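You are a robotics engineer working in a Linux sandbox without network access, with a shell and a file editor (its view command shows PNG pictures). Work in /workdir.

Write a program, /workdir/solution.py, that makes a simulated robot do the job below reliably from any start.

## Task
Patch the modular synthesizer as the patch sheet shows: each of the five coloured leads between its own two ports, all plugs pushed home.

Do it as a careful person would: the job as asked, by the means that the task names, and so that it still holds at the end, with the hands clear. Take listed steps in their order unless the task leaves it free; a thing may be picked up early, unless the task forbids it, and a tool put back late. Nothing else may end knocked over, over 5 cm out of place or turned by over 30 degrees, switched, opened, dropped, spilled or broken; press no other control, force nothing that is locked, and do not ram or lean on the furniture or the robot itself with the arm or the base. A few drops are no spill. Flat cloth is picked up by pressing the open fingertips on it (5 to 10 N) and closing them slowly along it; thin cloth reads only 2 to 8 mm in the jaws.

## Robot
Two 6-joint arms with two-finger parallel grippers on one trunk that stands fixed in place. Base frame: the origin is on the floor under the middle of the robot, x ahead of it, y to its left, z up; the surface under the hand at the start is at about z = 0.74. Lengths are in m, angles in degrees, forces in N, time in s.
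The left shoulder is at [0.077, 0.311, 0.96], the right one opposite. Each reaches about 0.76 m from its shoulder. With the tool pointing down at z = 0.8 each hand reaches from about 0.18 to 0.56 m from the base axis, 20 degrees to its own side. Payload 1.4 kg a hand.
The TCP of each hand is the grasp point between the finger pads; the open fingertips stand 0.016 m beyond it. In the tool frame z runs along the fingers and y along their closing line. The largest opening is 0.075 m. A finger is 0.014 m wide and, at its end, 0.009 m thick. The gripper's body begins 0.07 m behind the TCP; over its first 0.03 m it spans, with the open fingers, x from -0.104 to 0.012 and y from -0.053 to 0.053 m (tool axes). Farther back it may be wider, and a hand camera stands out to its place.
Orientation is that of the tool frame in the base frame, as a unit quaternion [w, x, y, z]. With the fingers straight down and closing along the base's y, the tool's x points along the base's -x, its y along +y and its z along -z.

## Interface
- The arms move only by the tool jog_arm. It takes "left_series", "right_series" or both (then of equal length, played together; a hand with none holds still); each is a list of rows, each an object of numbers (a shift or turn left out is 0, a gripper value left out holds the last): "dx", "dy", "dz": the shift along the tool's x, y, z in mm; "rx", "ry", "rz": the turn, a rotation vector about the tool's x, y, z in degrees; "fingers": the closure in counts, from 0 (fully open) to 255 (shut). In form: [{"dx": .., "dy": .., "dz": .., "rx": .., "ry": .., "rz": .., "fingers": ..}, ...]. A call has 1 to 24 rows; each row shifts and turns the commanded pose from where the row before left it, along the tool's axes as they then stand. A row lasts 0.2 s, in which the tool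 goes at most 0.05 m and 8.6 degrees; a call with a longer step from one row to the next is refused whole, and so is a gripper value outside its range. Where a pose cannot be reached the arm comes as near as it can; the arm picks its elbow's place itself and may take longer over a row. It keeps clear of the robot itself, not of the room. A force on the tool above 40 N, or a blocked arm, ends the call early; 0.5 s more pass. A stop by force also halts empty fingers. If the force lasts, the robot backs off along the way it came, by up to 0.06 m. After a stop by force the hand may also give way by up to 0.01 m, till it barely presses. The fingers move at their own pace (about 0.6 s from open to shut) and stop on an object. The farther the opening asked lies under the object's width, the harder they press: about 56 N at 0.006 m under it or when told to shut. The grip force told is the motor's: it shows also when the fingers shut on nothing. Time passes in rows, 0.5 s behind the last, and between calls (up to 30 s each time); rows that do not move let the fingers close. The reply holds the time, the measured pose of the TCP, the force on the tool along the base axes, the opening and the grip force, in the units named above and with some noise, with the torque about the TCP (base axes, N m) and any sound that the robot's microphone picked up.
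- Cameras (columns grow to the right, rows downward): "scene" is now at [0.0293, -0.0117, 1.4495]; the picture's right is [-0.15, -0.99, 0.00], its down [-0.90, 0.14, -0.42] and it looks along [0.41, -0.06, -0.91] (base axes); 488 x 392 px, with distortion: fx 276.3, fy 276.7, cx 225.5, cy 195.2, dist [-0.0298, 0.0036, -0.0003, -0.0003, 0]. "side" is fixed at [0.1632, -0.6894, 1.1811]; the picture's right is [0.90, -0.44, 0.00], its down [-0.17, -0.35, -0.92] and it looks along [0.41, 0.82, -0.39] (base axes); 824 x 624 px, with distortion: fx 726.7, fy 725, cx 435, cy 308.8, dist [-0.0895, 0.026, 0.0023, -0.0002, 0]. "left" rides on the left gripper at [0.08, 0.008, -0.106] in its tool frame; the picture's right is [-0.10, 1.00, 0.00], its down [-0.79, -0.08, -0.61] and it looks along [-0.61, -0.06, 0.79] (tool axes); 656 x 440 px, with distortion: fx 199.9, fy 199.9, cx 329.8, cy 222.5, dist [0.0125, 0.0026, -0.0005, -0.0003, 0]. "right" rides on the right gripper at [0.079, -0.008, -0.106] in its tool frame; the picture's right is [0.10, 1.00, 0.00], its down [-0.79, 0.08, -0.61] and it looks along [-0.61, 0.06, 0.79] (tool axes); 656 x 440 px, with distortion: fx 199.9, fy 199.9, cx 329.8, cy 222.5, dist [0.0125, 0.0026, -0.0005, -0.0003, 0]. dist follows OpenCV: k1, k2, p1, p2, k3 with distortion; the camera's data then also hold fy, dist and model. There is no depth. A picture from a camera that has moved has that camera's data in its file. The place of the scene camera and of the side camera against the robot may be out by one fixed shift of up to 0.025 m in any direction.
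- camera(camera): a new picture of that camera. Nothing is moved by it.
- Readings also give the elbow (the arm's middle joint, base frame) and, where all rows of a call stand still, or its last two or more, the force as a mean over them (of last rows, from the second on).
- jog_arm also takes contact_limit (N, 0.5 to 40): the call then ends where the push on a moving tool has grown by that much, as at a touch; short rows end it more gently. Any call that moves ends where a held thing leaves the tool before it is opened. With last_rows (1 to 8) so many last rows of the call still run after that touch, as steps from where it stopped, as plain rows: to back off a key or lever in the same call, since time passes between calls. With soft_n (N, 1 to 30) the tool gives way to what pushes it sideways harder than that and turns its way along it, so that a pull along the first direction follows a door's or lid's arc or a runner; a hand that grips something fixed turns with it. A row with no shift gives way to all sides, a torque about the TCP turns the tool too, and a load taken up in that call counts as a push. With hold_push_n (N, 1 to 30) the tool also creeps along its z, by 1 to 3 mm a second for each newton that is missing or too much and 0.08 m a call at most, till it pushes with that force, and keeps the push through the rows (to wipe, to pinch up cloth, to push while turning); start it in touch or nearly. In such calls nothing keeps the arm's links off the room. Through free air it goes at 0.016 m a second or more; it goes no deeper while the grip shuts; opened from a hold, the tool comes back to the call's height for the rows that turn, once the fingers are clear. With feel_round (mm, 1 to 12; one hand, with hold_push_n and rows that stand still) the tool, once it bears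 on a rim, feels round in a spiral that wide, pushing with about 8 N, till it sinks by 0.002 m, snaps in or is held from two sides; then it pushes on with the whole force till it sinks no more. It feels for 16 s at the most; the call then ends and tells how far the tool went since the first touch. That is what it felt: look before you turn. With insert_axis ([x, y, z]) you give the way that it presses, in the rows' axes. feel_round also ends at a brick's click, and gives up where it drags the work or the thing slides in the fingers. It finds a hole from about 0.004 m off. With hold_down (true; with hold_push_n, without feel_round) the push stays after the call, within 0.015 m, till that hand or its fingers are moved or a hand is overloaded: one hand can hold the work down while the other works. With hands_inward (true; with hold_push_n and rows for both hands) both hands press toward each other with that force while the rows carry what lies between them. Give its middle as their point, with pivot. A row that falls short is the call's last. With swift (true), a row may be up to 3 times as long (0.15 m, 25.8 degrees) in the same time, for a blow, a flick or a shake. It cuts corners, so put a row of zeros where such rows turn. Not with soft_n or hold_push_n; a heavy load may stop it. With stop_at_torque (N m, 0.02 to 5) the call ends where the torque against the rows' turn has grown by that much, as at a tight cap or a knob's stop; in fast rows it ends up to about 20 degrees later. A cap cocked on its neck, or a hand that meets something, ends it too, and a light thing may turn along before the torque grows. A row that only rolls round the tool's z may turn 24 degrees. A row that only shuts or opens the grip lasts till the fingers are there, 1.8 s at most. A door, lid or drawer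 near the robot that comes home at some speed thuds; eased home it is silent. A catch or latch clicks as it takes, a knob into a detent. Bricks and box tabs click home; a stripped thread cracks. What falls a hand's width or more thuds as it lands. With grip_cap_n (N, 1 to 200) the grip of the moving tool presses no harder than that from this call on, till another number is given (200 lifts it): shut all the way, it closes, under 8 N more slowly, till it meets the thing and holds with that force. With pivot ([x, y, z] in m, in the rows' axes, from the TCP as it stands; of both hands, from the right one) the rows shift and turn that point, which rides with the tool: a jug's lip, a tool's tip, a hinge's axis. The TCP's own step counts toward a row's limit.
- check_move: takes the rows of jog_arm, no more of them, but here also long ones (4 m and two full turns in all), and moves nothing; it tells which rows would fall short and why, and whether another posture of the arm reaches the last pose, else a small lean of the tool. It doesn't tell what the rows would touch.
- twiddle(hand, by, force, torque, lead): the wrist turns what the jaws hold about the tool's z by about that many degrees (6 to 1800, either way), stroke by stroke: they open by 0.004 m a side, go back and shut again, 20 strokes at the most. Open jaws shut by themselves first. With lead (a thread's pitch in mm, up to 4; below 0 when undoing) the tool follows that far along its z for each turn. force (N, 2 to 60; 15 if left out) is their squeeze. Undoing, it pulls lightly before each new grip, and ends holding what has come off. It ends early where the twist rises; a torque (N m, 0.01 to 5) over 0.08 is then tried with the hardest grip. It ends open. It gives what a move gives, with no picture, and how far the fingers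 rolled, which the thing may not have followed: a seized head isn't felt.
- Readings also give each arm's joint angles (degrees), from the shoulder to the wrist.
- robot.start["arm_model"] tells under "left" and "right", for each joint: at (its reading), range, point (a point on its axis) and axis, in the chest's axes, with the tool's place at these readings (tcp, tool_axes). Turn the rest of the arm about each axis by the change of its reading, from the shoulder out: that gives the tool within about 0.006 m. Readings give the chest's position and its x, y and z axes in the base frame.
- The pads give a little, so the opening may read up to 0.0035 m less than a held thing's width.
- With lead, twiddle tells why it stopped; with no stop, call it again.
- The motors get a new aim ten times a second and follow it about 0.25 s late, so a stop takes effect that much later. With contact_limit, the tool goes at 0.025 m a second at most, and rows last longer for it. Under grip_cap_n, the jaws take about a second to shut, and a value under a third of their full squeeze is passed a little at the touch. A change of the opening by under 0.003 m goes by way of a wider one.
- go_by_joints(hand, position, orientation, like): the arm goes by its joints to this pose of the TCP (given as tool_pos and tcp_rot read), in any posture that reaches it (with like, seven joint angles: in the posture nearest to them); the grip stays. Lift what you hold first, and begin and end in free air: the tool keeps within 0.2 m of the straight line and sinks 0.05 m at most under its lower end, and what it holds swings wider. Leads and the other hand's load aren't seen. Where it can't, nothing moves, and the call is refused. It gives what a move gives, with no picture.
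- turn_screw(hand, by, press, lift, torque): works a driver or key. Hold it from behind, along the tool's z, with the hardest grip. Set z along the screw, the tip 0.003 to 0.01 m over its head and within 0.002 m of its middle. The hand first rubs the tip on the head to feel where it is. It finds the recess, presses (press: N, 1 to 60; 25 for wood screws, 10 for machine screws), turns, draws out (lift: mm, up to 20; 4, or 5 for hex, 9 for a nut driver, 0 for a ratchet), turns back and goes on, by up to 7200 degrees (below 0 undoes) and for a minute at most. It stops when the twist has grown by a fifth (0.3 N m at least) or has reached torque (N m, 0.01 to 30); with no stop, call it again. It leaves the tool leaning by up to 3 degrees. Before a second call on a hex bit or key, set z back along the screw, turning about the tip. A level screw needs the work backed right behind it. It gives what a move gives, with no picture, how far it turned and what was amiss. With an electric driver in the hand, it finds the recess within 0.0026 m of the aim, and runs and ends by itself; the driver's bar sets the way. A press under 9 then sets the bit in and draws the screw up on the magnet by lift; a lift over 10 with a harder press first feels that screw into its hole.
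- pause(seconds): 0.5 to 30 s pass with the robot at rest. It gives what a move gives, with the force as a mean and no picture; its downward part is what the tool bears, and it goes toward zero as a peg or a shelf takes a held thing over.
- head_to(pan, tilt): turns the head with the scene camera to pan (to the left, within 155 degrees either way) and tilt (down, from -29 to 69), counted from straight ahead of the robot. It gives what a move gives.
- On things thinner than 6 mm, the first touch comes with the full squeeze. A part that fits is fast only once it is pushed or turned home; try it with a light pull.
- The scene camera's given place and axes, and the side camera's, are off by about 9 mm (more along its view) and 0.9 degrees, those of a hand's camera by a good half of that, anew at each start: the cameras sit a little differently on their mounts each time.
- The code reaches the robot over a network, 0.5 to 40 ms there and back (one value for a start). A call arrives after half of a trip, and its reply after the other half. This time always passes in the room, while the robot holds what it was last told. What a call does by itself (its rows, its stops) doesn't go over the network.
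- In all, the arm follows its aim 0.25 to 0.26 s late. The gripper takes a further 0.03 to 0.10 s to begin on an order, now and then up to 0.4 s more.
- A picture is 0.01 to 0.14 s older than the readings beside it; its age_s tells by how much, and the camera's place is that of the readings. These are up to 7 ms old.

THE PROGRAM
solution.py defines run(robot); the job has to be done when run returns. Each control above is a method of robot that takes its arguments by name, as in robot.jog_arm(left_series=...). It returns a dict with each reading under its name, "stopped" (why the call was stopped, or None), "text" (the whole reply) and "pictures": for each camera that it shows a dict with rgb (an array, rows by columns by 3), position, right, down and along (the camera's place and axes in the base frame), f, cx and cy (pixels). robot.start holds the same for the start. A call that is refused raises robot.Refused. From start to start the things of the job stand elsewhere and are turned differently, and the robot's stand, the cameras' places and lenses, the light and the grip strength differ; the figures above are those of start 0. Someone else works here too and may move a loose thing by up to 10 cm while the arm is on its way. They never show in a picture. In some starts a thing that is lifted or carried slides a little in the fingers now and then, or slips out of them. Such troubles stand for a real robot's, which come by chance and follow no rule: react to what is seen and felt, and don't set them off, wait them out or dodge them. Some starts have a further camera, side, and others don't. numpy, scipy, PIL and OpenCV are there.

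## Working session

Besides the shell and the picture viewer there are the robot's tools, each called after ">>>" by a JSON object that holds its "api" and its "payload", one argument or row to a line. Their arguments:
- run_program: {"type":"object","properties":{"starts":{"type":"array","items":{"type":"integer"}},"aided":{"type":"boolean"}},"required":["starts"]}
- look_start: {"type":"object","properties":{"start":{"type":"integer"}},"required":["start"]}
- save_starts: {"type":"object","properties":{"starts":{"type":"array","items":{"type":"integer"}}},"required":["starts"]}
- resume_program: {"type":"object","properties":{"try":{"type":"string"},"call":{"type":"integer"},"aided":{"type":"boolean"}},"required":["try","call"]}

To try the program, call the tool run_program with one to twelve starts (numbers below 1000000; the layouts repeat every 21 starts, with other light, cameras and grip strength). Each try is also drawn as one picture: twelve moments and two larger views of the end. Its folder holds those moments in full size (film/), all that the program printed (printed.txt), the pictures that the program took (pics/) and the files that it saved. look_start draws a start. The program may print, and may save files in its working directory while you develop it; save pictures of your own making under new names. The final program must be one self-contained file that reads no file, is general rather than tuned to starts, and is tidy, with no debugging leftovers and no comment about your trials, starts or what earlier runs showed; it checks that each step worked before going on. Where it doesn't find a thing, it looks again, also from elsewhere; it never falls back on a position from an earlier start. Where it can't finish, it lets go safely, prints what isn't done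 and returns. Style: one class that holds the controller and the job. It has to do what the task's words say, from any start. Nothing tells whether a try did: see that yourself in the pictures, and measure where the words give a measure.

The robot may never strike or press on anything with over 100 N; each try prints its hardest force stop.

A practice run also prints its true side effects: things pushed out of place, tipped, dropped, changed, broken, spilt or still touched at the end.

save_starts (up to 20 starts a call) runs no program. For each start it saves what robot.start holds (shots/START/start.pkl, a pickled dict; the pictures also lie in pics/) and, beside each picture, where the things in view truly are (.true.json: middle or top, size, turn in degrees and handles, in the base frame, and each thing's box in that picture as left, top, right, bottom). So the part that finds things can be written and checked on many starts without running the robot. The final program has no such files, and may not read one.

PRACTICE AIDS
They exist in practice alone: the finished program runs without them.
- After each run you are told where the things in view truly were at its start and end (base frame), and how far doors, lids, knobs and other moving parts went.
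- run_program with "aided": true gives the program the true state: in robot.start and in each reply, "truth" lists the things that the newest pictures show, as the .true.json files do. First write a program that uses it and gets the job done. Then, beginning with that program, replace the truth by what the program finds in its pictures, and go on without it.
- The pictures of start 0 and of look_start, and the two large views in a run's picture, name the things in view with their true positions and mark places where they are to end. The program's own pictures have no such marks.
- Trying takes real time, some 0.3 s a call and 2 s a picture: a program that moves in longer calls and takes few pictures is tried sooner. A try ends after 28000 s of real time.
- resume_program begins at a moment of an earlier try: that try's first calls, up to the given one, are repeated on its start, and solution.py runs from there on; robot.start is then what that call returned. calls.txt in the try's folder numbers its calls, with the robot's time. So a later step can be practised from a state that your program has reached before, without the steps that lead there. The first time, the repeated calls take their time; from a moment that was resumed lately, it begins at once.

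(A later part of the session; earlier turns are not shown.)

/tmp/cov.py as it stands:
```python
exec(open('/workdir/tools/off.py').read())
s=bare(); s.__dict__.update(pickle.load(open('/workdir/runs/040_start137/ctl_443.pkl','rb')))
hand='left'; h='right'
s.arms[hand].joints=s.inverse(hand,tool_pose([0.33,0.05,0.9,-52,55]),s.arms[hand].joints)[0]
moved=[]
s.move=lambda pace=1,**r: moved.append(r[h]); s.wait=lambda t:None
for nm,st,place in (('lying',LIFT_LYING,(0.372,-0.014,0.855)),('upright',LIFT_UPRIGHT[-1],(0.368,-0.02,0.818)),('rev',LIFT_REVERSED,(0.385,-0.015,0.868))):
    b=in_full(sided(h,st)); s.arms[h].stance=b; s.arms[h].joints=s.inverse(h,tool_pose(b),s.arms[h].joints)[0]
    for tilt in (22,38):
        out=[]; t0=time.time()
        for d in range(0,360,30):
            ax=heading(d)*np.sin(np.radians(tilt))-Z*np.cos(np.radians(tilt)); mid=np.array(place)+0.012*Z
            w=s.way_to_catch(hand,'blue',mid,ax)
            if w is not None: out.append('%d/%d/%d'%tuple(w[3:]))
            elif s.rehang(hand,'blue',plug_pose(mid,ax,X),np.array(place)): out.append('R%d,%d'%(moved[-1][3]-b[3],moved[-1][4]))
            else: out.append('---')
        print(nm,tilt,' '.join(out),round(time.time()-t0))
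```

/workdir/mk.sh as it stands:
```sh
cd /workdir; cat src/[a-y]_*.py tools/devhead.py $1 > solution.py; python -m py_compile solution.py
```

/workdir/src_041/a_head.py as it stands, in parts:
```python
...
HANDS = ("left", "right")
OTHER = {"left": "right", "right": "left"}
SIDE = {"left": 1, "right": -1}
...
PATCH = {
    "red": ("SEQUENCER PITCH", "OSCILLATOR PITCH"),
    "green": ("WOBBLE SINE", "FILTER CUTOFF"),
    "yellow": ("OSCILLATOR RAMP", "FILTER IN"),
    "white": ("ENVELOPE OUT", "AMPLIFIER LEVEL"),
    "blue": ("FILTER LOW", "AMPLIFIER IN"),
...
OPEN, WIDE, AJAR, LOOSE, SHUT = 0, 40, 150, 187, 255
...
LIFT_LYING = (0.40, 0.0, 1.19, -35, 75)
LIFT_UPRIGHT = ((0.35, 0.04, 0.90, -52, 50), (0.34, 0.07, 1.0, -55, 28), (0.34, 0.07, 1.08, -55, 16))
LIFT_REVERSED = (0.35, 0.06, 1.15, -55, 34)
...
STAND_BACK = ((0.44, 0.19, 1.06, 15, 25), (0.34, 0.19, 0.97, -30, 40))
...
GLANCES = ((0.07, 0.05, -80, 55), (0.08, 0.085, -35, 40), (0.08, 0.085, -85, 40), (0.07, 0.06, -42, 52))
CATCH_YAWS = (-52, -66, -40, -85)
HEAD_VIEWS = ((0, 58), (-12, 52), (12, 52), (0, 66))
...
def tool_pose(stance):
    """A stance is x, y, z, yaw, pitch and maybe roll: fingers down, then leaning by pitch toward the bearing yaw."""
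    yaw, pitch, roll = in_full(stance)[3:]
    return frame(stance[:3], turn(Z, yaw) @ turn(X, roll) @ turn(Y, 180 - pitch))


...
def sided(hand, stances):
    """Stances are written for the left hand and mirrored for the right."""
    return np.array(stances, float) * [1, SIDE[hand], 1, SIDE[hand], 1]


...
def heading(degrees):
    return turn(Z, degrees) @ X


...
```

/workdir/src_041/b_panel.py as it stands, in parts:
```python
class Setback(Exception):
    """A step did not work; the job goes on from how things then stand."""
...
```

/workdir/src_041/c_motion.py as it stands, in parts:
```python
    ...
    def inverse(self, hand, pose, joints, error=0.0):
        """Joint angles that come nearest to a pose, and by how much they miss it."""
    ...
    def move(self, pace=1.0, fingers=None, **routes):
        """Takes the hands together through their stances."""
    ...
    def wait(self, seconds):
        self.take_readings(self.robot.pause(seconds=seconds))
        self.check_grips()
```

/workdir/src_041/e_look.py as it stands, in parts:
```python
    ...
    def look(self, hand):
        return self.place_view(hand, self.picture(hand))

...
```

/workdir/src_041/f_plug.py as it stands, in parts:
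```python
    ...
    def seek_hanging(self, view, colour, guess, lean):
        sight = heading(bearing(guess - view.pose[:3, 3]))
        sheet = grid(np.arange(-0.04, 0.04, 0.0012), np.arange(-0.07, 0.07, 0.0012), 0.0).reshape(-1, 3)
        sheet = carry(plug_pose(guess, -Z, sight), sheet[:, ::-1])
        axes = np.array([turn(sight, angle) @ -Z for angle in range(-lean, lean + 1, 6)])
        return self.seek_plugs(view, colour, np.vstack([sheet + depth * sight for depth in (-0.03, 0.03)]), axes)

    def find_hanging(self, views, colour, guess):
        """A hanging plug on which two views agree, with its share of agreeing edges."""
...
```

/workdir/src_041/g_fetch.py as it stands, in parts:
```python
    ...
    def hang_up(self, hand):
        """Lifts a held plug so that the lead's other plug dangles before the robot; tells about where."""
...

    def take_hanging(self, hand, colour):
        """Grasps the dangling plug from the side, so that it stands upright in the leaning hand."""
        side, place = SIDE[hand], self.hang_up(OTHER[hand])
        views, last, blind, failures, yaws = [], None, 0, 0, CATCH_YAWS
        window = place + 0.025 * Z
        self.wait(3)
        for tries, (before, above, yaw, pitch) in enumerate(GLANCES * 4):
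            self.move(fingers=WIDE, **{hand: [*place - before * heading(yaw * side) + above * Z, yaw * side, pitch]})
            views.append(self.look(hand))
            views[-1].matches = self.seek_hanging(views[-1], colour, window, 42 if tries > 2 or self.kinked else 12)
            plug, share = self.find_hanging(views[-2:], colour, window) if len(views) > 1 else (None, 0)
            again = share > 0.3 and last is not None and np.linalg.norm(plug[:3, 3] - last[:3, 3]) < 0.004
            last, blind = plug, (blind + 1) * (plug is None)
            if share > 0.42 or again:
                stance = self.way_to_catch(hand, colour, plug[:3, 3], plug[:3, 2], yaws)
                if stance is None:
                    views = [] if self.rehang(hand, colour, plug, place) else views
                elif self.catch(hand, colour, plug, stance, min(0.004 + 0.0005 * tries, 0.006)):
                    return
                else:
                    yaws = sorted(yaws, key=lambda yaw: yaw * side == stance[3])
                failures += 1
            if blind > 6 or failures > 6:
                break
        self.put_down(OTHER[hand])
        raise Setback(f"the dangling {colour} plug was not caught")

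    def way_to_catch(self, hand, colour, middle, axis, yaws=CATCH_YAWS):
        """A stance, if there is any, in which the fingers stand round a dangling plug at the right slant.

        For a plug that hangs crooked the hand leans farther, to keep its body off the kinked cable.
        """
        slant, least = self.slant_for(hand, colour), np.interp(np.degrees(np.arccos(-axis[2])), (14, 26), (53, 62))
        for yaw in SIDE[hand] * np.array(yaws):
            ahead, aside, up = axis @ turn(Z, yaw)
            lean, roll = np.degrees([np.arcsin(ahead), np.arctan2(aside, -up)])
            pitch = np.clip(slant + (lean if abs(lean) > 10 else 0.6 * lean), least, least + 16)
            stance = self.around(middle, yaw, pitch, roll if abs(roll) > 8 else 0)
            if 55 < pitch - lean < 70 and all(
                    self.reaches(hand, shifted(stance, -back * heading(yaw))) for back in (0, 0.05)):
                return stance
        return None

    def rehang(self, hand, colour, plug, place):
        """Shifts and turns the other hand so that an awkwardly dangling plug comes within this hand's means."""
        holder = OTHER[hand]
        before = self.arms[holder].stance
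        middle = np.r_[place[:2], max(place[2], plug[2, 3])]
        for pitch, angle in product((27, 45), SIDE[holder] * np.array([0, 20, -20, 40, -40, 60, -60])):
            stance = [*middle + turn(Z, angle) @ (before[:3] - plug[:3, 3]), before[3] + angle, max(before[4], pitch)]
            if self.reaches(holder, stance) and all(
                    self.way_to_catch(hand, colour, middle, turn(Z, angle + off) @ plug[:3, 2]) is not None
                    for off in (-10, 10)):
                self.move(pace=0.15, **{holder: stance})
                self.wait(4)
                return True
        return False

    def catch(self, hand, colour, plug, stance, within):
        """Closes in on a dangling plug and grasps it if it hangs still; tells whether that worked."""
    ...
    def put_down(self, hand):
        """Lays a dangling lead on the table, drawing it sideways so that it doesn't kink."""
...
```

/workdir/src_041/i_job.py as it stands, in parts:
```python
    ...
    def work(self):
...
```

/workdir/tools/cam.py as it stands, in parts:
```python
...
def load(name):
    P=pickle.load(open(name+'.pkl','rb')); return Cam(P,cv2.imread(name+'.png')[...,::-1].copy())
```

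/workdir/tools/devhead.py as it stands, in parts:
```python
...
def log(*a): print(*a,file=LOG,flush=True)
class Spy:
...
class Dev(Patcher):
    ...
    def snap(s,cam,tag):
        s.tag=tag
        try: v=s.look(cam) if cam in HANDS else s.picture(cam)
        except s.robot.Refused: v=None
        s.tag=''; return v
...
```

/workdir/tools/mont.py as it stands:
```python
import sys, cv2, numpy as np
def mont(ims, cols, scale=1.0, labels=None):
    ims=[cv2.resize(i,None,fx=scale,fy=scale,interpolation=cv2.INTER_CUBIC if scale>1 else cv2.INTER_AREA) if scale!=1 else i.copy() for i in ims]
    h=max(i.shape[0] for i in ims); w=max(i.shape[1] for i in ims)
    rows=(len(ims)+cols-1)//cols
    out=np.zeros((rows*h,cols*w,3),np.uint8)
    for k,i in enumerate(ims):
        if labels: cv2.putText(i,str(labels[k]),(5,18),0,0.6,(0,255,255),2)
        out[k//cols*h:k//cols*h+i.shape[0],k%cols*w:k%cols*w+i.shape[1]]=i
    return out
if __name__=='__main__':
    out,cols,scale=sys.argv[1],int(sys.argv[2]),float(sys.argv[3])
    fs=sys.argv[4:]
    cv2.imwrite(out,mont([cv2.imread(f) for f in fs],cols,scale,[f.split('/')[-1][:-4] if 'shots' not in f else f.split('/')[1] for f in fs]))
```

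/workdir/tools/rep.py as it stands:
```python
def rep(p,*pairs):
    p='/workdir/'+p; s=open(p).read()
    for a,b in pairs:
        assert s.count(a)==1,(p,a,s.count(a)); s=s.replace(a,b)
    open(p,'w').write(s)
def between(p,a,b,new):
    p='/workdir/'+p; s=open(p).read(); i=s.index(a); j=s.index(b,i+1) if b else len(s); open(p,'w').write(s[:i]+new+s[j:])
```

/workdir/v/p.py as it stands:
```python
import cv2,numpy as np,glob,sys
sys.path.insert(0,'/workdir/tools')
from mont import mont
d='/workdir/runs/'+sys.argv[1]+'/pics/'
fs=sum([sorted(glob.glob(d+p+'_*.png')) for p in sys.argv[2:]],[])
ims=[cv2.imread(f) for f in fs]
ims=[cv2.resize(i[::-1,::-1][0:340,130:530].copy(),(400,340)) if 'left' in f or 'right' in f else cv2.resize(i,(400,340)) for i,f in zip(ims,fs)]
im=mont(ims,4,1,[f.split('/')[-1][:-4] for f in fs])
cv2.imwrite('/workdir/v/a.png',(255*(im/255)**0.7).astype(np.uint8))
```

View /workdir/v/a.png

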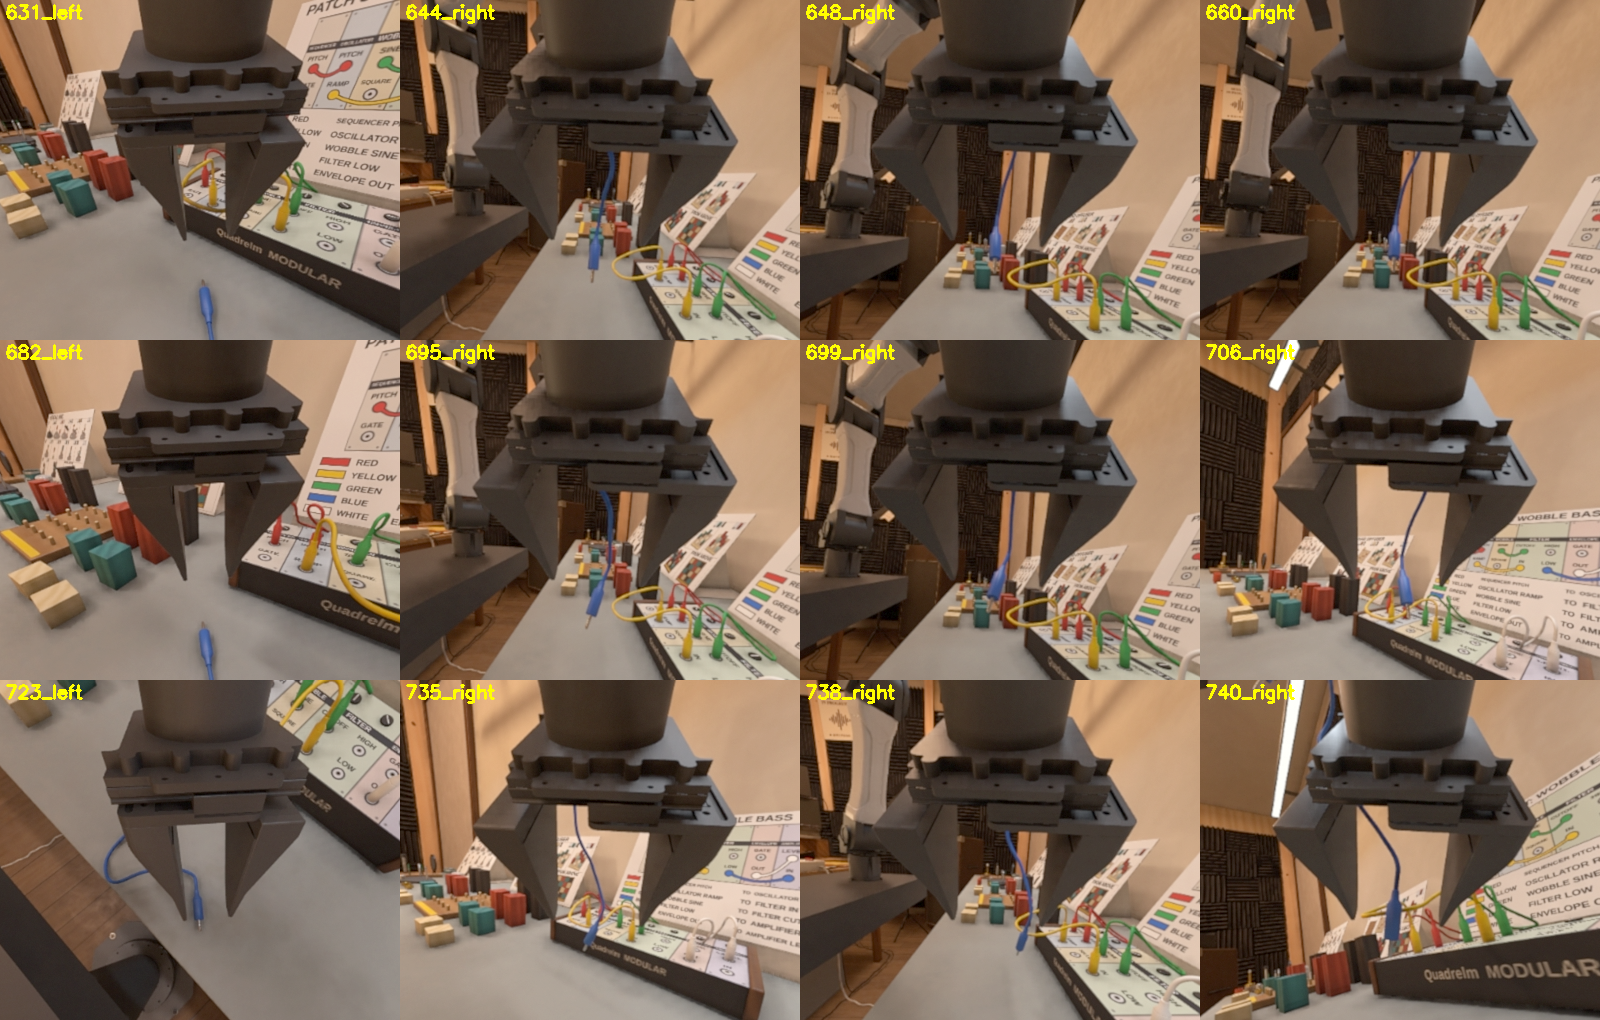

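```bash
cd /workdir; cat > /tmp/ed.py <<'E'
import sys; sys.path.insert(0,'/workdir/tools')
from rep import *
between('src/g_fetch.py','    def take_hanging','    def way_to_catch','''    def take_hanging(self, hand, colour):
        """Takes a lead's dangling end; where that fails, lifts it clear of whatever it may have caught on."""
        holder = OTHER[hand]
        for _ in range(2):
            if self.stalk(hand, colour, self.hang_up(holder)):
                return
            x, y, z, yaw, pitch, _ = self.arms[holder].stance
            self.move(**{hand: sided(hand, STAND_BACK[-1])})
            self.move(pace=0.3, **{holder: [x, y, z + 0.1, yaw, min(pitch + 35, 85)]})
            self.wait(8)
        self.put_down(holder)
        raise Setback(f"the dangling {colour} plug was not caught")

    def stalk(self, hand, colour, place):
        """Seeks a plug that dangles near this place and grasps it from the side; tells whether that worked."""
        side, window = SIDE[hand], place + 0.025 * Z
        views, last, blind, failures, yaws = [], None, 0, 0, CATCH_YAWS
        self.wait(3)
        for tries, (before, above, yaw, pitch) in enumerate(GLANCES * 3):
            self.move(fingers=WIDE, **{hand: [*place - before * heading(yaw * side) + above * Z, yaw * side, pitch]})
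            views.append(self.look(hand))
            views[-1].matches = self.seek_hanging(views[-1], colour, window, 42 if tries > 2 or self.kinked else 12)
            plug, share = self.find_hanging(views[-2:], colour, window) if len(views) > 1 else (None, 0)
            again = share > 0.3 and last is not None and np.linalg.norm(plug[:3, 3] - last[:3, 3]) < 0.004
            last, blind = plug, (blind + 1) * (plug is None)
            if share > 0.42 or again:
                stance = self.way_to_catch(hand, colour, plug[:3, 3], plug[:3, 2], yaws)
                if stance is None:
                    views = [] if self.rehang(hand, colour, plug, place) else views
                elif self.catch(hand, colour, plug, stance, min(0.004 + 0.0005 * tries, 0.006)):
                    return True
                else:
                    yaws = sorted(yaws, key=lambda yaw: yaw * side == stance[3])
                failures += 1
            if blind > 5 or failures > 4:
                break
        return False

''')
rep('src/g_fetch.py',
('''        for pitch, angle in product((27, 45), SIDE[holder] * np.array([0, 20, -20, 40, -40, 60, -60])):
''','''        angles = SIDE[holder] * np.array(sorted(range(-70, 71, 10), key=abs))
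        for margin, pitch, angle in product((10, 0), (27, 45, 60), angles):
'''),('for off in (-10, 10)):','for off in {-margin, margin}):'))
rep('src/a_head.py',('CATCH_YAWS = (-52, -66, -40, -85)','CATCH_YAWS = (-52, -66, -40, -85, -98)'))
E
python /tmp/ed.py; cat >> /tmp/cov.py <<'E'
for nm,st in (('lying',LIFT_LYING),('upright',LIFT_UPRIGHT[-1]),('rev',LIFT_REVERSED)):
  for dy in (0,25,-25):
    x,y,z,yaw,p=sided(h,st); s.arms[h].joints=s.inverse(h,tool_pose([x,y,z,yaw,p]),s.arms[h].joints)[0]
    print(nm,dy,round(s.inverse(h,tool_pose([x,y,z+.1,yaw+dy,min(p+35,85)]),s.arms[h].joints)[1],4),end='; ')
E
sed -i 's/range(0,360,30)/range(75,170,12)/; s/for tilt in (22,38)/for tilt in (24,40)/' /tmp/cov.py; timeout 550 python /tmp/cov.py
```

```text
lying 24 R-20,75 R-30,75 R-40,75 R50,75 R40,75 R30,75 R20,75 -98/60/-23 1
lying 40 R-30,75 R-40,75 R-50,75 R60,75 R50,75 R40,75 R30,75 R20,75 0
upright 24 R-20,27 R-30,27 R-40,27 R-50,27 R40,45 R30,45 R20,27 -98/60/-23 1
upright 40 R-30,27 R-40,27 R-50,27 R-60,45 R40,45 R40,45 R30,45 R20,27 1
rev 24 R-20,34 R-30,34 R-40,45 R-50,45 R-60,60 R30,60 R20,45 -98/60/-23 1
rev 40 R-30,34 R-40,45 R-50,45 R-60,60 --- R30,60 R30,60 R20,45 3
lying 0 0.0; lying 25 0.0; lying -25 0.0; upright 0 0.0; upright 25 0.0; upright -25 0.0; rev 0 0.0; rev 25 0.0; rev -25 0.0; 
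```

```bash
cd /workdir; cat > e18.py <<'E'
class Faulty(Dev):
    def setup(s):
        k=int(abs(s.robot.start['pictures']['scene']['rgb'].astype(int).sum()))
        rng=np.random.default_rng(k); cols=rng.permutation(list(PATCH))[:3]; kinds=rng.permutation(['regrip','regrip','down1','down2'])[:3]
        s.faults=dict(zip(map(str,cols),map(str,kinds))); log('faults',s.faults); s.col=None; s.skip=0
    def due(s,kind):
        if s.faults.get(s.col)==kind:
            del s.faults[s.col]; log('FAULT',kind); return True
    def advance(s,col): s.col=col; Dev.advance(s,col)
    def inspect(s,col):
        Dev.inspect(s,col)
        if s.due('regrip'): s.arms[HANDS[len(col)%2]].held.fits=False
    def stalk(s,h,col,place):
        if s.due('down1' if s.arms[OTHER[h]].held.slant<0 else 'down2'): s.skip=2
        if s.skip: s.skip-=1; return False
        r=Dev.stalk(s,h,col,place)
        if not r: log('STALK failed'); s.snap('side','stalk')
        return r
def run(robot):
    import traceback
    try:
        s=Faulty(Spy(robot)); s.setup(); s.robot.most=10; s.most_setbacks=12; s.work()
    except Exception as e: log(traceback.format_exc()[-500:] if not isinstance(e,SystemError) else 'ABORT')
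    print(len(s.home),s.robot.time)
E
sh mk.sh e18.py; python -c "import solution"
```

```text
(no output)
```

>>> {"api": "run_program", "payload": {
  "starts": [157,158,159,160,161,162,163,169],
  "aided": true
}}

```text
start 157: the program ran to its end; ended at 946 s after 561 calls; force stops 0; side effects: none; picture: runs/042_start157/film.png
truly, at the start (base frame, m): red synth lead middle [0.291, -0.18, 0.743]; red plug middle [0.381, -0.141, 0.746], turned -79.0 degrees; red plug middle [0.388, -0.183, 0.746], turned -79.0 degrees; yellow synth lead middle [0.278, 0.164, 0.743]; yellow plug middle [0.375, 0.15, 0.746], turned -111.0 degrees; yellow plug middle [0.36, 0.111, 0.746], turned -111.0 degrees; green synth lead middle [0.381, -0.341, 0.743]; green plug middle [0.46, -0.282, 0.746], turned -65.0 degrees; green plug middle [0.477, -0.321, 0.746], turned -65.0 degrees; blue synth lead middle [0.287, 0.037, 0.743]; blue plug middle [0.384, 0.04, 0.746], turned -100.0 degrees; blue plug middle [0.377, -0.001, 0.746], turned -100.0 degrees; white synth lead middle [0.288, -0.051, 0.743]; white plug middle [0.385, -0.038, 0.746], turned -95.0 degrees; white plug middle [0.382, -0.08, 0.746], turned -95.0 degrees; low block middle [0.305, 0.268, 0.755], turned -94.0 degrees
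truly, at the end (base frame, m): red synth lead middle [0.574, 0.053, 0.882]; red plug middle [0.535, 0.03, 0.802], turned 95.0 degrees; red plug middle [0.535, 0.078, 0.802], turned 147.0 degrees; yellow synth lead middle [0.519, -0.015, 0.888]; yellow plug middle [0.491, -0.066, 0.802], turned 30.0 degrees; yellow plug middle [0.491, 0.03, 0.802], turned 69.0 degrees; green synth lead middle [0.573, -0.049, 0.822]; green plug middle [0.535, -0.018, 0.802], turned 143.0 degrees; green plug middle [0.535, -0.066, 0.802], turned 104.0 degrees; blue synth lead middle [0.487, -0.177, 0.832]; blue plug middle [0.49, -0.21, 0.802], turned -87.0 degrees; blue plug middle [0.491, -0.114, 0.802], turned -81.0 degrees; white synth lead middle [0.551, -0.184, 0.824]; white plug middle [0.491, -0.162, 0.802], turned 149.0 degrees; white plug middle [0.534, -0.21, 0.802], turned 92.0 degrees; short block middle [0.385, 0.268, 0.767], turned -86.0 degrees
truly, parts that move: brown mailer left inner wall turns from 90 (shut) to 0 (open) degrees: -0 at the start, -0 to -0 on the way, -0 at the end
Setback: the dangling white plug was not caught.
Setback: the dangling blue plug was not caught.
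All five leads are patched.
10 946.0

start 158: the program ran to its end; ended at 916 s after 541 calls; force stops 0; side effects: none; picture: runs/042_start158/film.png
truly, at the start (base frame, m): red synth lead middle [0.308, -0.137, 0.744]; red plug middle [0.384, -0.076, 0.746], turned -62.0 degrees; red plug middle [0.401, -0.108, 0.746], turned -63.0 degrees; yellow synth lead middle [0.413, 0.174, 0.743]; yellow plug middle [0.488, 0.236, 0.746], turned -62.0 degrees; yellow plug middle [0.507, 0.199, 0.746], turned -62.0 degrees; green synth lead middle [0.324, -0.203, 0.743]; green plug middle [0.422, -0.197, 0.746], turned -98.0 degrees; green plug middle [0.416, -0.237, 0.746], turned -99.0 degrees; blue synth lead middle [0.32, 0.096, 0.743]; blue plug middle [0.413, 0.124, 0.746], turned -86.0 degrees; blue plug middle [0.416, 0.082, 0.746], turned -86.0 degrees; white synth lead middle [0.294, -0.019, 0.743]; white plug middle [0.38, 0.029, 0.746], turned -73.0 degrees; white plug middle [0.392, -0.011, 0.746], turned -73.0 degrees; low block middle [0.305, 0.318, 0.755], turned -94.0 degrees
truly, at the end (base frame, m): red synth lead middle [0.576, 0.067, 0.882]; red plug middle [0.538, 0.043, 0.802], turned 109.0 degrees; red plug middle [0.537, 0.091, 0.802], turned 150.0 degrees; yellow synth lead middle [0.525, -0.002, 0.886]; yellow plug middle [0.495, -0.054, 0.802], turned 33.0 degrees; yellow plug middle [0.494, 0.042, 0.802], turned 61.0 degrees; green synth lead middle [0.581, -0.014, 0.823]; green plug middle [0.538, -0.005, 0.802], turned -123.0 degrees; green plug middle [0.539, -0.053, 0.802], turned 121.0 degrees; blue synth lead middle [0.5, -0.162, 0.829]; blue plug middle [0.495, -0.102, 0.802], turned 148.0 degrees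; blue plug middle [0.496, -0.198, 0.802], turned 120.0 degrees; white synth lead middle [0.496, -0.185, 0.817]; white plug middle [0.496, -0.149, 0.802], turned 78.0 degrees; white plug middle [0.54, -0.197, 0.802], turned 128.0 degrees; low block middle [0.305, 0.318, 0.755], turned -94.0 degrees
truly, parts that move: brown mailer left inner wall turns from 90 (shut) to 0 (open) degrees: -0 at the start, -0 to -0 on the way, -0 at the end
Setback: the dangling green plug was not caught.
Setback: the dangling blue plug was not caught.
All five leads are patched.
10 915.8

start 159: the program ran to its end; ended at 1016 s after 618 calls; force stops 0; side effects: none; picture: runs/042_start159/film.png
truly, at the start (base frame, m): red synth lead middle [0.318, -0.114, 0.744]; red plug middle [0.411, -0.093, 0.746], turned -88.0 degrees; red plug middle [0.413, -0.135, 0.746], turned -88.0 degrees; yellow synth lead middle [0.384, 0.201, 0.743]; yellow plug middle [0.468, 0.251, 0.746], turned -72.0 degrees; yellow plug middle [0.481, 0.211, 0.746], turned -72.0 degrees; green synth lead middle [0.226, -0.086, 0.742]; green plug middle [0.318, -0.054, 0.746], turned -83.0 degrees; green plug middle [0.323, -0.096, 0.746], turned -83.0 degrees; blue synth lead middle [0.306, 0.099, 0.743]; blue plug middle [0.402, 0.115, 0.746], turned -93.0 degrees; blue plug middle [0.4, 0.073, 0.746], turned -93.0 degrees; white synth lead middle [0.301, -0.027, 0.743]; white plug middle [0.391, 0.008, 0.746], turned -79.0 degrees; white plug middle [0.399, -0.033, 0.746], turned -79.0 degrees; low block middle [0.305, 0.318, 0.755], turned -94.0 degrees
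truly, at the end (base frame, m): red synth lead middle [0.57, 0.077, 0.822]; red plug middle [0.534, 0.109, 0.802], turned 148.0 degrees; red plug middle [0.535, 0.061, 0.802], turned 102.0 degrees; yellow synth lead middle [0.518, 0.017, 0.888]; yellow plug middle [0.491, -0.035, 0.802], turned 28.0 degrees; yellow plug middle [0.491, 0.061, 0.802], turned 79.0 degrees; green synth lead middle [0.578, -0.002, 0.822]; green plug middle [0.535, 0.013, 0.802], turned -169.0 degrees; green plug middle [0.535, -0.035, 0.801], turned 119.0 degrees; blue synth lead middle [0.517, -0.16, 0.842]; blue plug middle [0.492, -0.083, 0.802], turned 74.0 degrees; blue plug middle [0.492, -0.18, 0.802], turned -17.0 degrees; white synth lead middle [0.544, -0.166, 0.825]; white plug middle [0.492, -0.131, 0.802], turned 141.0 degrees; white plug middle [0.536, -0.179, 0.802], turned 112.0 degrees; short block middle [0.385, 0.318, 0.767], turned -86.0 degrees
truly, parts that move: brown mailer left inner wall turns from 90 (shut) to 0 (open) degrees: -0 at the start, -0 to -0 on the way, -0 at the end
Setback: the dangling green plug was not caught.
Setback: the right hand lost its plug.
All five leads are patched.
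10 1015.9

start 160: the program ran to its end; ended at 1006 s after 626 calls; force stops 0; side effects: none; picture: runs/042_start160/film.png
truly, at the start (base frame, m): red synth lead middle [0.334, -0.188, 0.743]; red plug middle [0.428, -0.163, 0.746], turned -88.0 degrees; red plug middle [0.43, -0.205, 0.746], turned -88.0 degrees; yellow synth lead middle [0.438, 0.114, 0.743]; yellow plug middle [0.532, 0.139, 0.746], turned -88.0 degrees; yellow plug middle [0.534, 0.097, 0.746], turned -88.0 degrees; green synth lead middle [0.314, -0.285, 0.743]; green plug middle [0.411, -0.27, 0.746], turned -94.0 degrees; green plug middle [0.409, -0.312, 0.746], turned -94.0 degrees; blue synth lead middle [0.3, -0.046, 0.743]; blue plug middle [0.392, -0.012, 0.746], turned -82.0 degrees; blue plug middle [0.398, -0.053, 0.746], turned -82.0 degrees; white synth lead middle [0.323, -0.112, 0.743]; white plug middle [0.418, -0.086, 0.746], turned -87.0 degrees; white plug middle [0.42, -0.128, 0.746], turned -87.0 degrees; low block middle [0.305, 0.295, 0.755], turned -86.0 degrees
truly, at the end (base frame, m): red synth lead middle [0.511, -0.004, 0.822]; red plug middle [0.544, 0.022, 0.802], turned 55.0 degrees; red plug middle [0.547, -0.026, 0.802], turned 93.0 degrees; yellow synth lead middle [0.533, -0.1, 0.842]; yellow plug middle [0.503, -0.029, 0.802], turned 77.0 degrees; yellow plug middle [0.507, -0.124, 0.802], turned 31.0 degrees; green synth lead middle [0.591, -0.098, 0.88]; green plug middle [0.552, -0.122, 0.802], turned 103.0 degrees; green plug middle [0.549, -0.074, 0.802], turned 148.0 degrees; blue synth lead middle [0.524, -0.239, 0.829]; blue plug middle [0.51, -0.172, 0.802], turned 56.0 degrees; blue plug middle [0.515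, -0.268, 0.802], turned 30.0 degrees; white synth lead middle [0.571, -0.247, 0.825]; white plug middle [0.512, -0.22, 0.802], turned 143.0 degrees; white plug middle [0.559, -0.266, 0.802], turned 103.0 degrees; short block middle [0.385, 0.295, 0.767], turned -97.0 degrees
truly, parts that move: brown mailer left inner wall turns from 90 (shut) to 0 (open) degrees: -0 at the start, -0 to -0 on the way, -0 at the end
Setback: the dangling red plug was not caught.
Setback: something lies under the fingers beside the red plug.
All five leads are patched.
10 1005.8

start 161: the program ran to its end; ended at 955 s after 592 calls; force stops 0; side effects: none; picture: runs/042_start161/film.png
truly, at the start (base frame, m): red synth lead middle [0.299, -0.079, 0.744]; red plug middle [0.387, -0.081, 0.746], turned -109.0 degrees; red plug middle [0.395, -0.119, 0.746], turned -104.0 degrees; yellow synth lead middle [0.352, 0.184, 0.743]; yellow plug middle [0.444, 0.215, 0.746], turned -84.0 degrees; yellow plug middle [0.449, 0.174, 0.746], turned -84.0 degrees; green synth lead middle [0.278, -0.193, 0.743]; green plug middle [0.369, -0.158, 0.746], turned -81.0 degrees; green plug middle [0.376, -0.199, 0.746], turned -81.0 degrees; blue synth lead middle [0.254, 0.029, 0.743]; blue plug middle [0.352, 0.036, 0.746], turned -98.0 degrees; blue plug middle [0.345, -0.01, 0.746], turned -102.0 degrees; white synth lead middle [0.315, -0.024, 0.744]; white plug middle [0.416, 0.003, 0.746], turned -85.0 degrees; white plug middle [0.405, -0.035, 0.746], turned -81.0 degrees; low block middle [0.305, 0.318, 0.755], turned -94.0 degrees
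truly, at the end (base frame, m): red synth lead middle [0.591, 0.083, 0.832]; red plug middle [0.542, 0.102, 0.802], turned 178.0 degrees; red plug middle [0.544, 0.054, 0.802], turned 73.0 degrees; yellow synth lead middle [0.53, 0.01, 0.888]; yellow plug middle [0.506, -0.044, 0.802], turned 32.0 degrees; yellow plug middle [0.501, 0.052, 0.802], turned 82.0 degrees; green synth lead middle [0.581, -0.029, 0.823]; green plug middle [0.547, 0.006, 0.802], turned 148.0 degrees; green plug middle [0.55, -0.042, 0.802], turned 122.0 degrees; blue synth lead middle [0.523, -0.155, 0.828]; blue plug middle [0.508, -0.092, 0.802], turned 61.0 degrees; blue plug middle [0.514, -0.188, 0.802], turned 29.0 degrees; white synth lead middle [0.532, -0.171, 0.895]; white plug middle [0.511, -0.14, 0.802], turned -77.0 degrees; white plug middle [0.558, -0.186, 0.802], turned -105.0 degrees; short block middle [0.385, 0.318, 0.767], turned -86.0 degrees
truly, parts that move: brown mailer left inner wall turns from 90 (shut) to 0 (open) degrees: -0 at the start, -0 to -0 on the way, -0 at the end
Setback: the dangling white plug was not caught.
All five leads are patched.
10 954.7

start 162: the program ran to its end; ended at 844 s after 525 calls; force stops 0; side effects: none; picture: runs/042_start162/film.png
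truly, at the start (base frame, m): red synth lead middle [0.304, -0.126, 0.76]; red plug middle [0.387, -0.083, 0.748], turned -153.0 degrees; red plug middle [0.399, -0.122, 0.746], turned -87.0 degrees; yellow synth lead middle [0.287, 0.127, 0.743]; yellow plug middle [0.368, 0.181, 0.746], turned -69.0 degrees; yellow plug middle [0.383, 0.142, 0.746], turned -69.0 degrees; green synth lead middle [0.234, -0.13, 0.742]; green plug middle [0.33, -0.107, 0.746], turned -88.0 degrees; green plug middle [0.33, -0.149, 0.746], turned -90.0 degrees; blue synth lead middle [0.285, 0.038, 0.743]; blue plug middle [0.369, 0.088, 0.746], turned -71.0 degrees; blue plug middle [0.383, 0.049, 0.746], turned -71.0 degrees; white synth lead middle [0.33, -0.031, 0.743]; white plug middle [0.421, 0.003, 0.746], turned -81.0 degrees; white plug middle [0.428, -0.037, 0.746], turned -81.0 degrees; modular synthesizer middle [0.549, 0.005, 0.766], turned -90.0 degrees
truly, at the end (base frame, m): red synth lead middle [0.552, 0.114, 0.894]; red plug middle [0.54, 0.101, 0.802], turned 29.0 degrees; red plug middle [0.54, 0.149, 0.802], turned -124.0 degrees; yellow synth lead middle [0.522, 0.029, 0.842]; yellow plug middle [0.496, 0.101, 0.802], turned 72.0 degrees; yellow plug middle [0.497, 0.005, 0.803], turned 32.0 degrees; green synth lead middle [0.582, 0.026, 0.824]; green plug middle [0.54, 0.053, 0.802], turned 78.0 degrees; green plug middle [0.541, 0.005, 0.802], turned 31.0 degrees; blue synth lead middle [0.52, -0.112, 0.839]; blue plug middle [0.497, -0.043, 0.803], turned 74.0 degrees; blue plug middle [0.498, -0.14, 0.802], turned 30.0 degrees; white synth lead middle [0.499, -0.129, 0.817]; white plug middle [0.497, -0.091, 0.802], turned 101.0 degrees; white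 plug middle [0.542, -0.139, 0.802], turned 154.0 degrees; short block middle [0.385, 0.318, 0.767], turned -86.0 degrees
truly, parts that move: brown mailer left inner wall turns from 90 (shut) to 0 (open) degrees: -0 at the start, -0 to -0 on the way, -0 at the end
Setback: the dangling white plug was not caught.
All five leads are patched.
10 844.2

start 163: the program ran to its end; ended at 912 s after 539 calls; force stops 0; side effects: none; picture: runs/042_start163/film.png
truly, at the start (base frame, m): red synth lead middle [0.32, -0.117, 0.743]; red plug middle [0.408, -0.077, 0.746], turned -78.0 degrees; red plug middle [0.417, -0.118, 0.746], turned -78.0 degrees; yellow synth lead middle [0.301, 0.229, 0.743]; yellow plug middle [0.398, 0.216, 0.746], turned -110.0 degrees; yellow plug middle [0.384, 0.176, 0.746], turned -110.0 degrees; green synth lead middle [0.425, -0.264, 0.743]; green plug middle [0.515, -0.224, 0.746], turned -79.0 degrees; green plug middle [0.523, -0.265, 0.746], turned -79.0 degrees; blue synth lead middle [0.306, 0.053, 0.744]; blue plug middle [0.385, 0.108, 0.746], turned -66.0 degrees; blue plug middle [0.397, 0.087, 0.746], turned -60.0 degrees; white synth lead middle [0.293, 0.012, 0.744]; white plug middle [0.388, 0.005, 0.746], turned -108.0 degrees; white plug middle [0.381, -0.035, 0.746], turned -107.0 degrees; brown mailer left front ear middle [0.304, -0.468, 0.741], turned to -0.0 degrees (shut 90.0, open 0.0)
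truly, at the end (base frame, m): red synth lead middle [0.553, 0.099, 0.827]; red plug middle [0.539, 0.094, 0.802], turned -105.0 degrees; red plug middle [0.537, 0.142, 0.802], turned -107.0 degrees; yellow synth lead middle [0.529, 0.048, 0.885]; yellow plug middle [0.5, -0.004, 0.802], turned 29.0 degrees; yellow plug middle [0.495, 0.092, 0.802], turned 56.0 degrees; green synth lead middle [0.583, 0.018, 0.822]; green plug middle [0.541, 0.046, 0.802], turned 147.0 degrees; green plug middle [0.544, -0.002, 0.802], turned 103.0 degrees; blue synth lead middle [0.535, -0.095, 0.886]; blue plug middle [0.507, -0.148, 0.802], turned 28.0 degrees; blue plug middle [0.502, -0.052, 0.802], turned 70.0 degrees; white synth lead middle [0.562, -0.129, 0.825]; white plug middle [0.504, -0.1, 0.802], turned 145.0 degrees; white plug middle [0.55, -0.146, 0.802], turned 101.0 degrees; short block middle [0.385, 0.318, 0.767], turned -86.0 degrees
truly, parts that move: brown mailer left front ear turns from 90 (shut) to 0 (open) degrees: -0 at the start, -0 to -0 on the way, -0 at the end; brown mailer left inner wall turns from 90 (shut) to 0 (open) degrees: -0 at the start, -0 to -0 on the way, -0 at the end
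Setback: the dangling red plug was not caught.
All five leads are patched.
10 912.1

start 169: the program ran to its end; ended at 811 s after 509 calls; force stops 0; side effects: none; picture: runs/042_start169/film.png
truly, at the start (base frame, m): red synth lead middle [0.304, -0.059, 0.743]; red plug middle [0.4, -0.043, 0.746], turned -93.0 degrees; red plug middle [0.398, -0.085, 0.746], turned -93.0 degrees; yellow synth lead middle [0.39, 0.304, 0.743]; yellow plug middle [0.488, 0.304, 0.746], turned -103.0 degrees; yellow plug middle [0.479, 0.263, 0.746], turned -103.0 degrees; green synth lead middle [0.453, -0.21, 0.743]; green plug middle [0.551, -0.203, 0.746], turned -98.0 degrees; green plug middle [0.545, -0.245, 0.746], turned -98.0 degrees; blue synth lead middle [0.302, 0.119, 0.743]; blue plug middle [0.395, 0.149, 0.746], turned -84.0 degrees; blue plug middle [0.399, 0.108, 0.746], turned -84.0 degrees; white synth lead middle [0.279, 0.039, 0.743]; white plug middle [0.371, 0.073, 0.746], turned -82.0 degrees; white plug middle [0.377, 0.031, 0.746], turned -82.0 degrees; brown mailer left front ear middle [0.304, -0.418, 0.741], turned to -0.0 degrees (shut 90.0, open 0.0)
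truly, at the end (base frame, m): red synth lead middle [0.574, 0.159, 0.822]; red plug middle [0.538, 0.192, 0.802], turned 139.0 degrees; red plug middle [0.542, 0.144, 0.802], turned 119.0 degrees; yellow synth lead middle [0.495, 0.105, 0.89]; yellow plug middle [0.504, 0.045, 0.802], turned -57.0 degrees; yellow plug middle [0.498, 0.141, 0.802], turned 170.0 degrees; green synth lead middle [0.593, 0.075, 0.873]; green plug middle [0.548, 0.048, 0.802], turned 120.0 degrees; green plug middle [0.545, 0.096, 0.802], turned 147.0 degrees; blue synth lead middle [0.536, -0.072, 0.849]; blue plug middle [0.508, -0.003, 0.802], turned 99.0 degrees; blue plug middle [0.514, -0.099, 0.802], turned 32.0 degrees; white synth lead middle [0.574, -0.069, 0.827]; white plug middle [0.511, -0.051, 0.802], turned 78.0 degrees; white plug middle [0.558, -0.096, 0.802], turned 35.0 degrees; short block middle [0.385, 0.368, 0.767], turned -86.0 degrees
truly, parts that move: brown mailer left front ear turns from 90 (shut) to 0 (open) degrees: -0 at the start, -0 to -0 on the way, -0 at the end; brown mailer left inner wall turns from 90 (shut) to 0 (open) degrees: -0 at the start, -0 to -0 on the way, -0 at the end
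Setback: the dangling red plug was not caught.
All five leads are patched.
10 811.2
```

```bash
cd /workdir; for d in runs/042_*; do echo "# $d"; grep "FAULT\|SETBACK\|STALK\|rehang\|^catch\|MISSED\|STOP\|chosen .* 180\|hole .* False" $d/log.txt | sed 's/\[ */[/g; s/\.\([] ]\)/\1/g' | cut -c1-48 | tr '\n' '|' | tr -s ' ' | cut -c1-700; echo; done; grep -n -B22 -A12 "lost its plug" runs/042_start159/log.txt | grep -v look | cut -c1-130
```

```text
# runs/042_start157
FAULT regrip|FAULT down1|SETBACK 330 the dangling white plug was not caug|catch [52 64 -11]|FAULT down2|SETBACK 456 the dangling blue plug was not caugh|rehang True [0.4 -0.02 1.19 15 75 0 ]|catch [-52 78 -42]|

# runs/042_start158
FAULT down2|SETBACK 132 the dangling green plug was not caug|rehang True [0.4 0.01 1.19 65 75 0 ]|catch [-98 77 38]|FAULT regrip|catch [52 62 32]|FAULT down1|SETBACK 444 the dangling blue plug was not caugh|

# runs/042_start159
catch [-66 59 0]|FAULT regrip|catch [52 73 12]|FAULT down2|SETBACK 162 the dangling green plug was not caug|rehang True [0.38 0.01 1.19 65 75 0 ]|catch [-85 78 35]|FAULT regrip|SETBACK 510 the right hand lost its plug|rehang True [0.38 -0.01 1.19 -55 75 0 |catch [85 78 -29]|

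# runs/042_start160
FAULT down2|SETBACK 56 the dangling red plug was not caught|chosen right 180 0 -27 0.35 [370 -58] -81|SETBACK 73 something lies under the fingers besi|chosen left 180 0 20 0.33 [405 180] 135|catch [-66 62 -46]|FAULT regrip|catch [-52 61 18]|grasp left 0.0001 MISSED|STALK failed|FAULT regrip|rehang True [0.33 -0.06 1.09 45 27 0 ]|catch [-52 74 -18]|

# runs/042_start161
rehang True [0.36 -0.03 1.19 75 75 0 ]|FAULT regrip|catch [40 70 17]|FAULT regrip|FAULT down2|SETBACK 373 the dangling white plug was not caug|chosen left 180 0 -27 0.01 [326 122] -126|catch [-52 61 -10]|catch [-66 57 0]|catch [-40 60 0]|

# runs/042_start162
FAULT regrip|FAULT down1|SETBACK 302 the dangling white plug was not caug|catch [66 59 0]|FAULT regrip|rehang True [0.34 -0.07 1.09 55 27 0 ]|catch [-52 73 -11]|

# runs/042_start163
FAULT down2|SETBACK 51 the dangling red plug was not caught|rehang True [0.41 0.02 1.19 -15 75 0 |catch [40 75 42]|FAULT regrip|rehang True [0.34 0.07 1.09 -55 27 0 |catch [52 73 11]|FAULT regrip|

# runs/042_start169
FAULT down1|SETBACK 37 the dangling red plug was not caught|catch [52 64 -12]|FAULT regrip|FAULT regrip|

405-hanging 110_left_488 0.39 [ 18.  17. -45.] err [12.  11.1 -3.3] tilt 31/4
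407-hanging 111_left_490 0.47 [  5.   6. -41.] err [-0.3  0.8  1.7] tilt 6/4
409-refind 112_left_492 [0.59] moved 1.9 err [-1.6 -1.4  1.4] tilt 4/4
410-  settle left [ 1.7  4.8 -1.3] -> [ 0.9 -0.1 -0. ] 1
411-grasp left 0.0099 [ 3.8 -0.  12.5] 60.5
412-== advance blue 494 821.5
415-refind 114_right_498 [0.37 0.19] moved 0.5 err [-0.   0.3  0.3] tilt 2/2
416-held left [ 3.2 -0.2 13.2] 58.9
417-refind 114_right_498 [0.49 0.23] moved 1.7 err [0.6 1.3 0.9] tilt 1/1
418-held right [ 3.2  0.4 13.3] 60.8
419-FAULT regrip
420-== advance blue 498 826.1
421-  drawn left [ 0. -0. -0.]
422-== advance blue 502 832.7
425-hanging 116_left_508 0.53 [  2.  -4. -32.] err [-0.6  0.4  1.5] tilt 23/23
426:SETBACK 510 the right hand lost its plug
427-  > 516 heard: thud
428-== advance blue 518 858.2
430-lying 119_left_520 [('[-0.3  0.5 -0.5] tilt 90/90', 0.75)]
432-lying 120_right_521 [('[-0.5  0.6 -0.5] tilt 90/90', 0.76), ('[-1.2 -0.3 -0.5] tilt 90/90', 0.78)]
433-chosen left 0 0 20 -0.01 [379.  20.] 63
435-refind 121_left_524 [0.68] moved 1.0 err [ 0.1  1.2 -0.5] tilt 90/90
436-  settle left [-2.4 -3.5  2.9] -> [-1.   0.6  0.1] 3
437-grasp left 0.0104 [-0.   0.  12.5] -70.4
438-== advance blue 530 873.9
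```

```bash
cd /workdir; cat > /tmp/bl.py <<'E'
import pickle,glob,sys,numpy as np
for d in sorted(glob.glob('/workdir/runs/'+sys.argv[1]+'*')):
    seen={}; out=[]
    for f in sorted(glob.glob(d+'/[0-9]*.pkl')):
        for t in pickle.load(open(f,'rb')).get('truth') or []:
            if 'plug' in t['name'] or 'lead' in t['name'] or 'centre' not in t: continue
            c=np.array(t['centre']); near=[k for k in seen if k[0]==t['name'] and np.linalg.norm(np.array(k[1])-c)<0.03]
            if not near: seen[(t['name'],tuple(c))]=(c,t.get('yaw',0)); continue
            c0,y0=seen[near[0]]
            if np.linalg.norm(c-c0)>0.0015 or abs(t.get('yaw',0)-y0)>1.5:
                out.append((f.split('/')[-1][:-4],t['name'],((c-c0)*1000).round().tolist(),round(t.get('yaw',0)-y0))); seen[near[0]]=(c,t.get('yaw',0))
    print(d.split('/')[-1],out[:6])
E
timeout 500 python /tmp/bl.py 042
```

```text
042_start157 []
042_start158 []
042_start159 []
042_start160 []
042_start161 []
042_start162 []
042_start163 []
042_start169 []
```

```bash
cd /workdir; awk 'NR>=676{printf "%s:%.1f%s ", $1, $2-p, ($4=="jog_arm"?"":substr($4,1,1))} {p=$2}' runs/041_start148/calls.txt; echo; ls runs/041_start148/film; python v/p.py 041_start148 746 747 749 751 822 824 841 842
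```

```text
676:3.5p 677:2.8 678:0.1c 679:2.5 680:0.1c 681:3.3 682:0.1c 683:3.9 684:0.0c 685:1.0 686:0.7 687:1.2 688:3.6 689:1.2 690:0.0c 691:0.5c 692:3.7 693:0.1c 694:1.8 695:0.0c 696:1.9 697:0.8 698:0.7 699:0.8 700:0.7 701:1.5 702:0.7 703:1.4 704:0.7 705:0.8 706:0.7 707:1.4 708:1.0 709:1.3 710:0.8 711:0.7 712:0.8 713:0.9 714:1.5 715:0.9 716:1.4 717:0.7 718:1.6 719:1.0 720:1.3 721:0.8 722:0.7 723:0.8 724:0.7 725:1.5 726:0.7 727:1.4 728:0.7 729:0.8 730:1.5 731:0.9 732:1.4 733:0.7 734:0.8 735:0.7 736:1.6 737:0.9 738:1.4 739:0.8 740:0.7 741:0.8 742:1.5 743:1.0 744:1.3 745:0.8 746:1.4 747:0.9 748:1.4 749:0.7 750:0.7 751:1.5 752:0.7 753:1.4 754:0.7 755:1.4 756:0.9 757:1.1 758:2.3 759:0.7 760:0.9 761:0.9 762:2.2 763:0.7g 764:1.6 765:0.1c 766:1.6 767:0.1c 768:1.9 769:0.7 770:0.8 771:0.8 772:0.8 773:1.3 774:0.8 775:0.9 776:1.6 777:1.4 778:0.8 779:0.8 780:1.3 781:2.2 782:0.7g 783:1.5 784:0.1c 785:0.4c 786:1.7 787:0.0c 788:0.4c 789:6.9 
00_0s.png
01_35s.png
02_81s.png
03_139s.png
04_202s.png
05_289s.png
06_405s.png
07_562s.png
08_733s.png
09_903s.png
10_1060s.png
11_1237s.png
```

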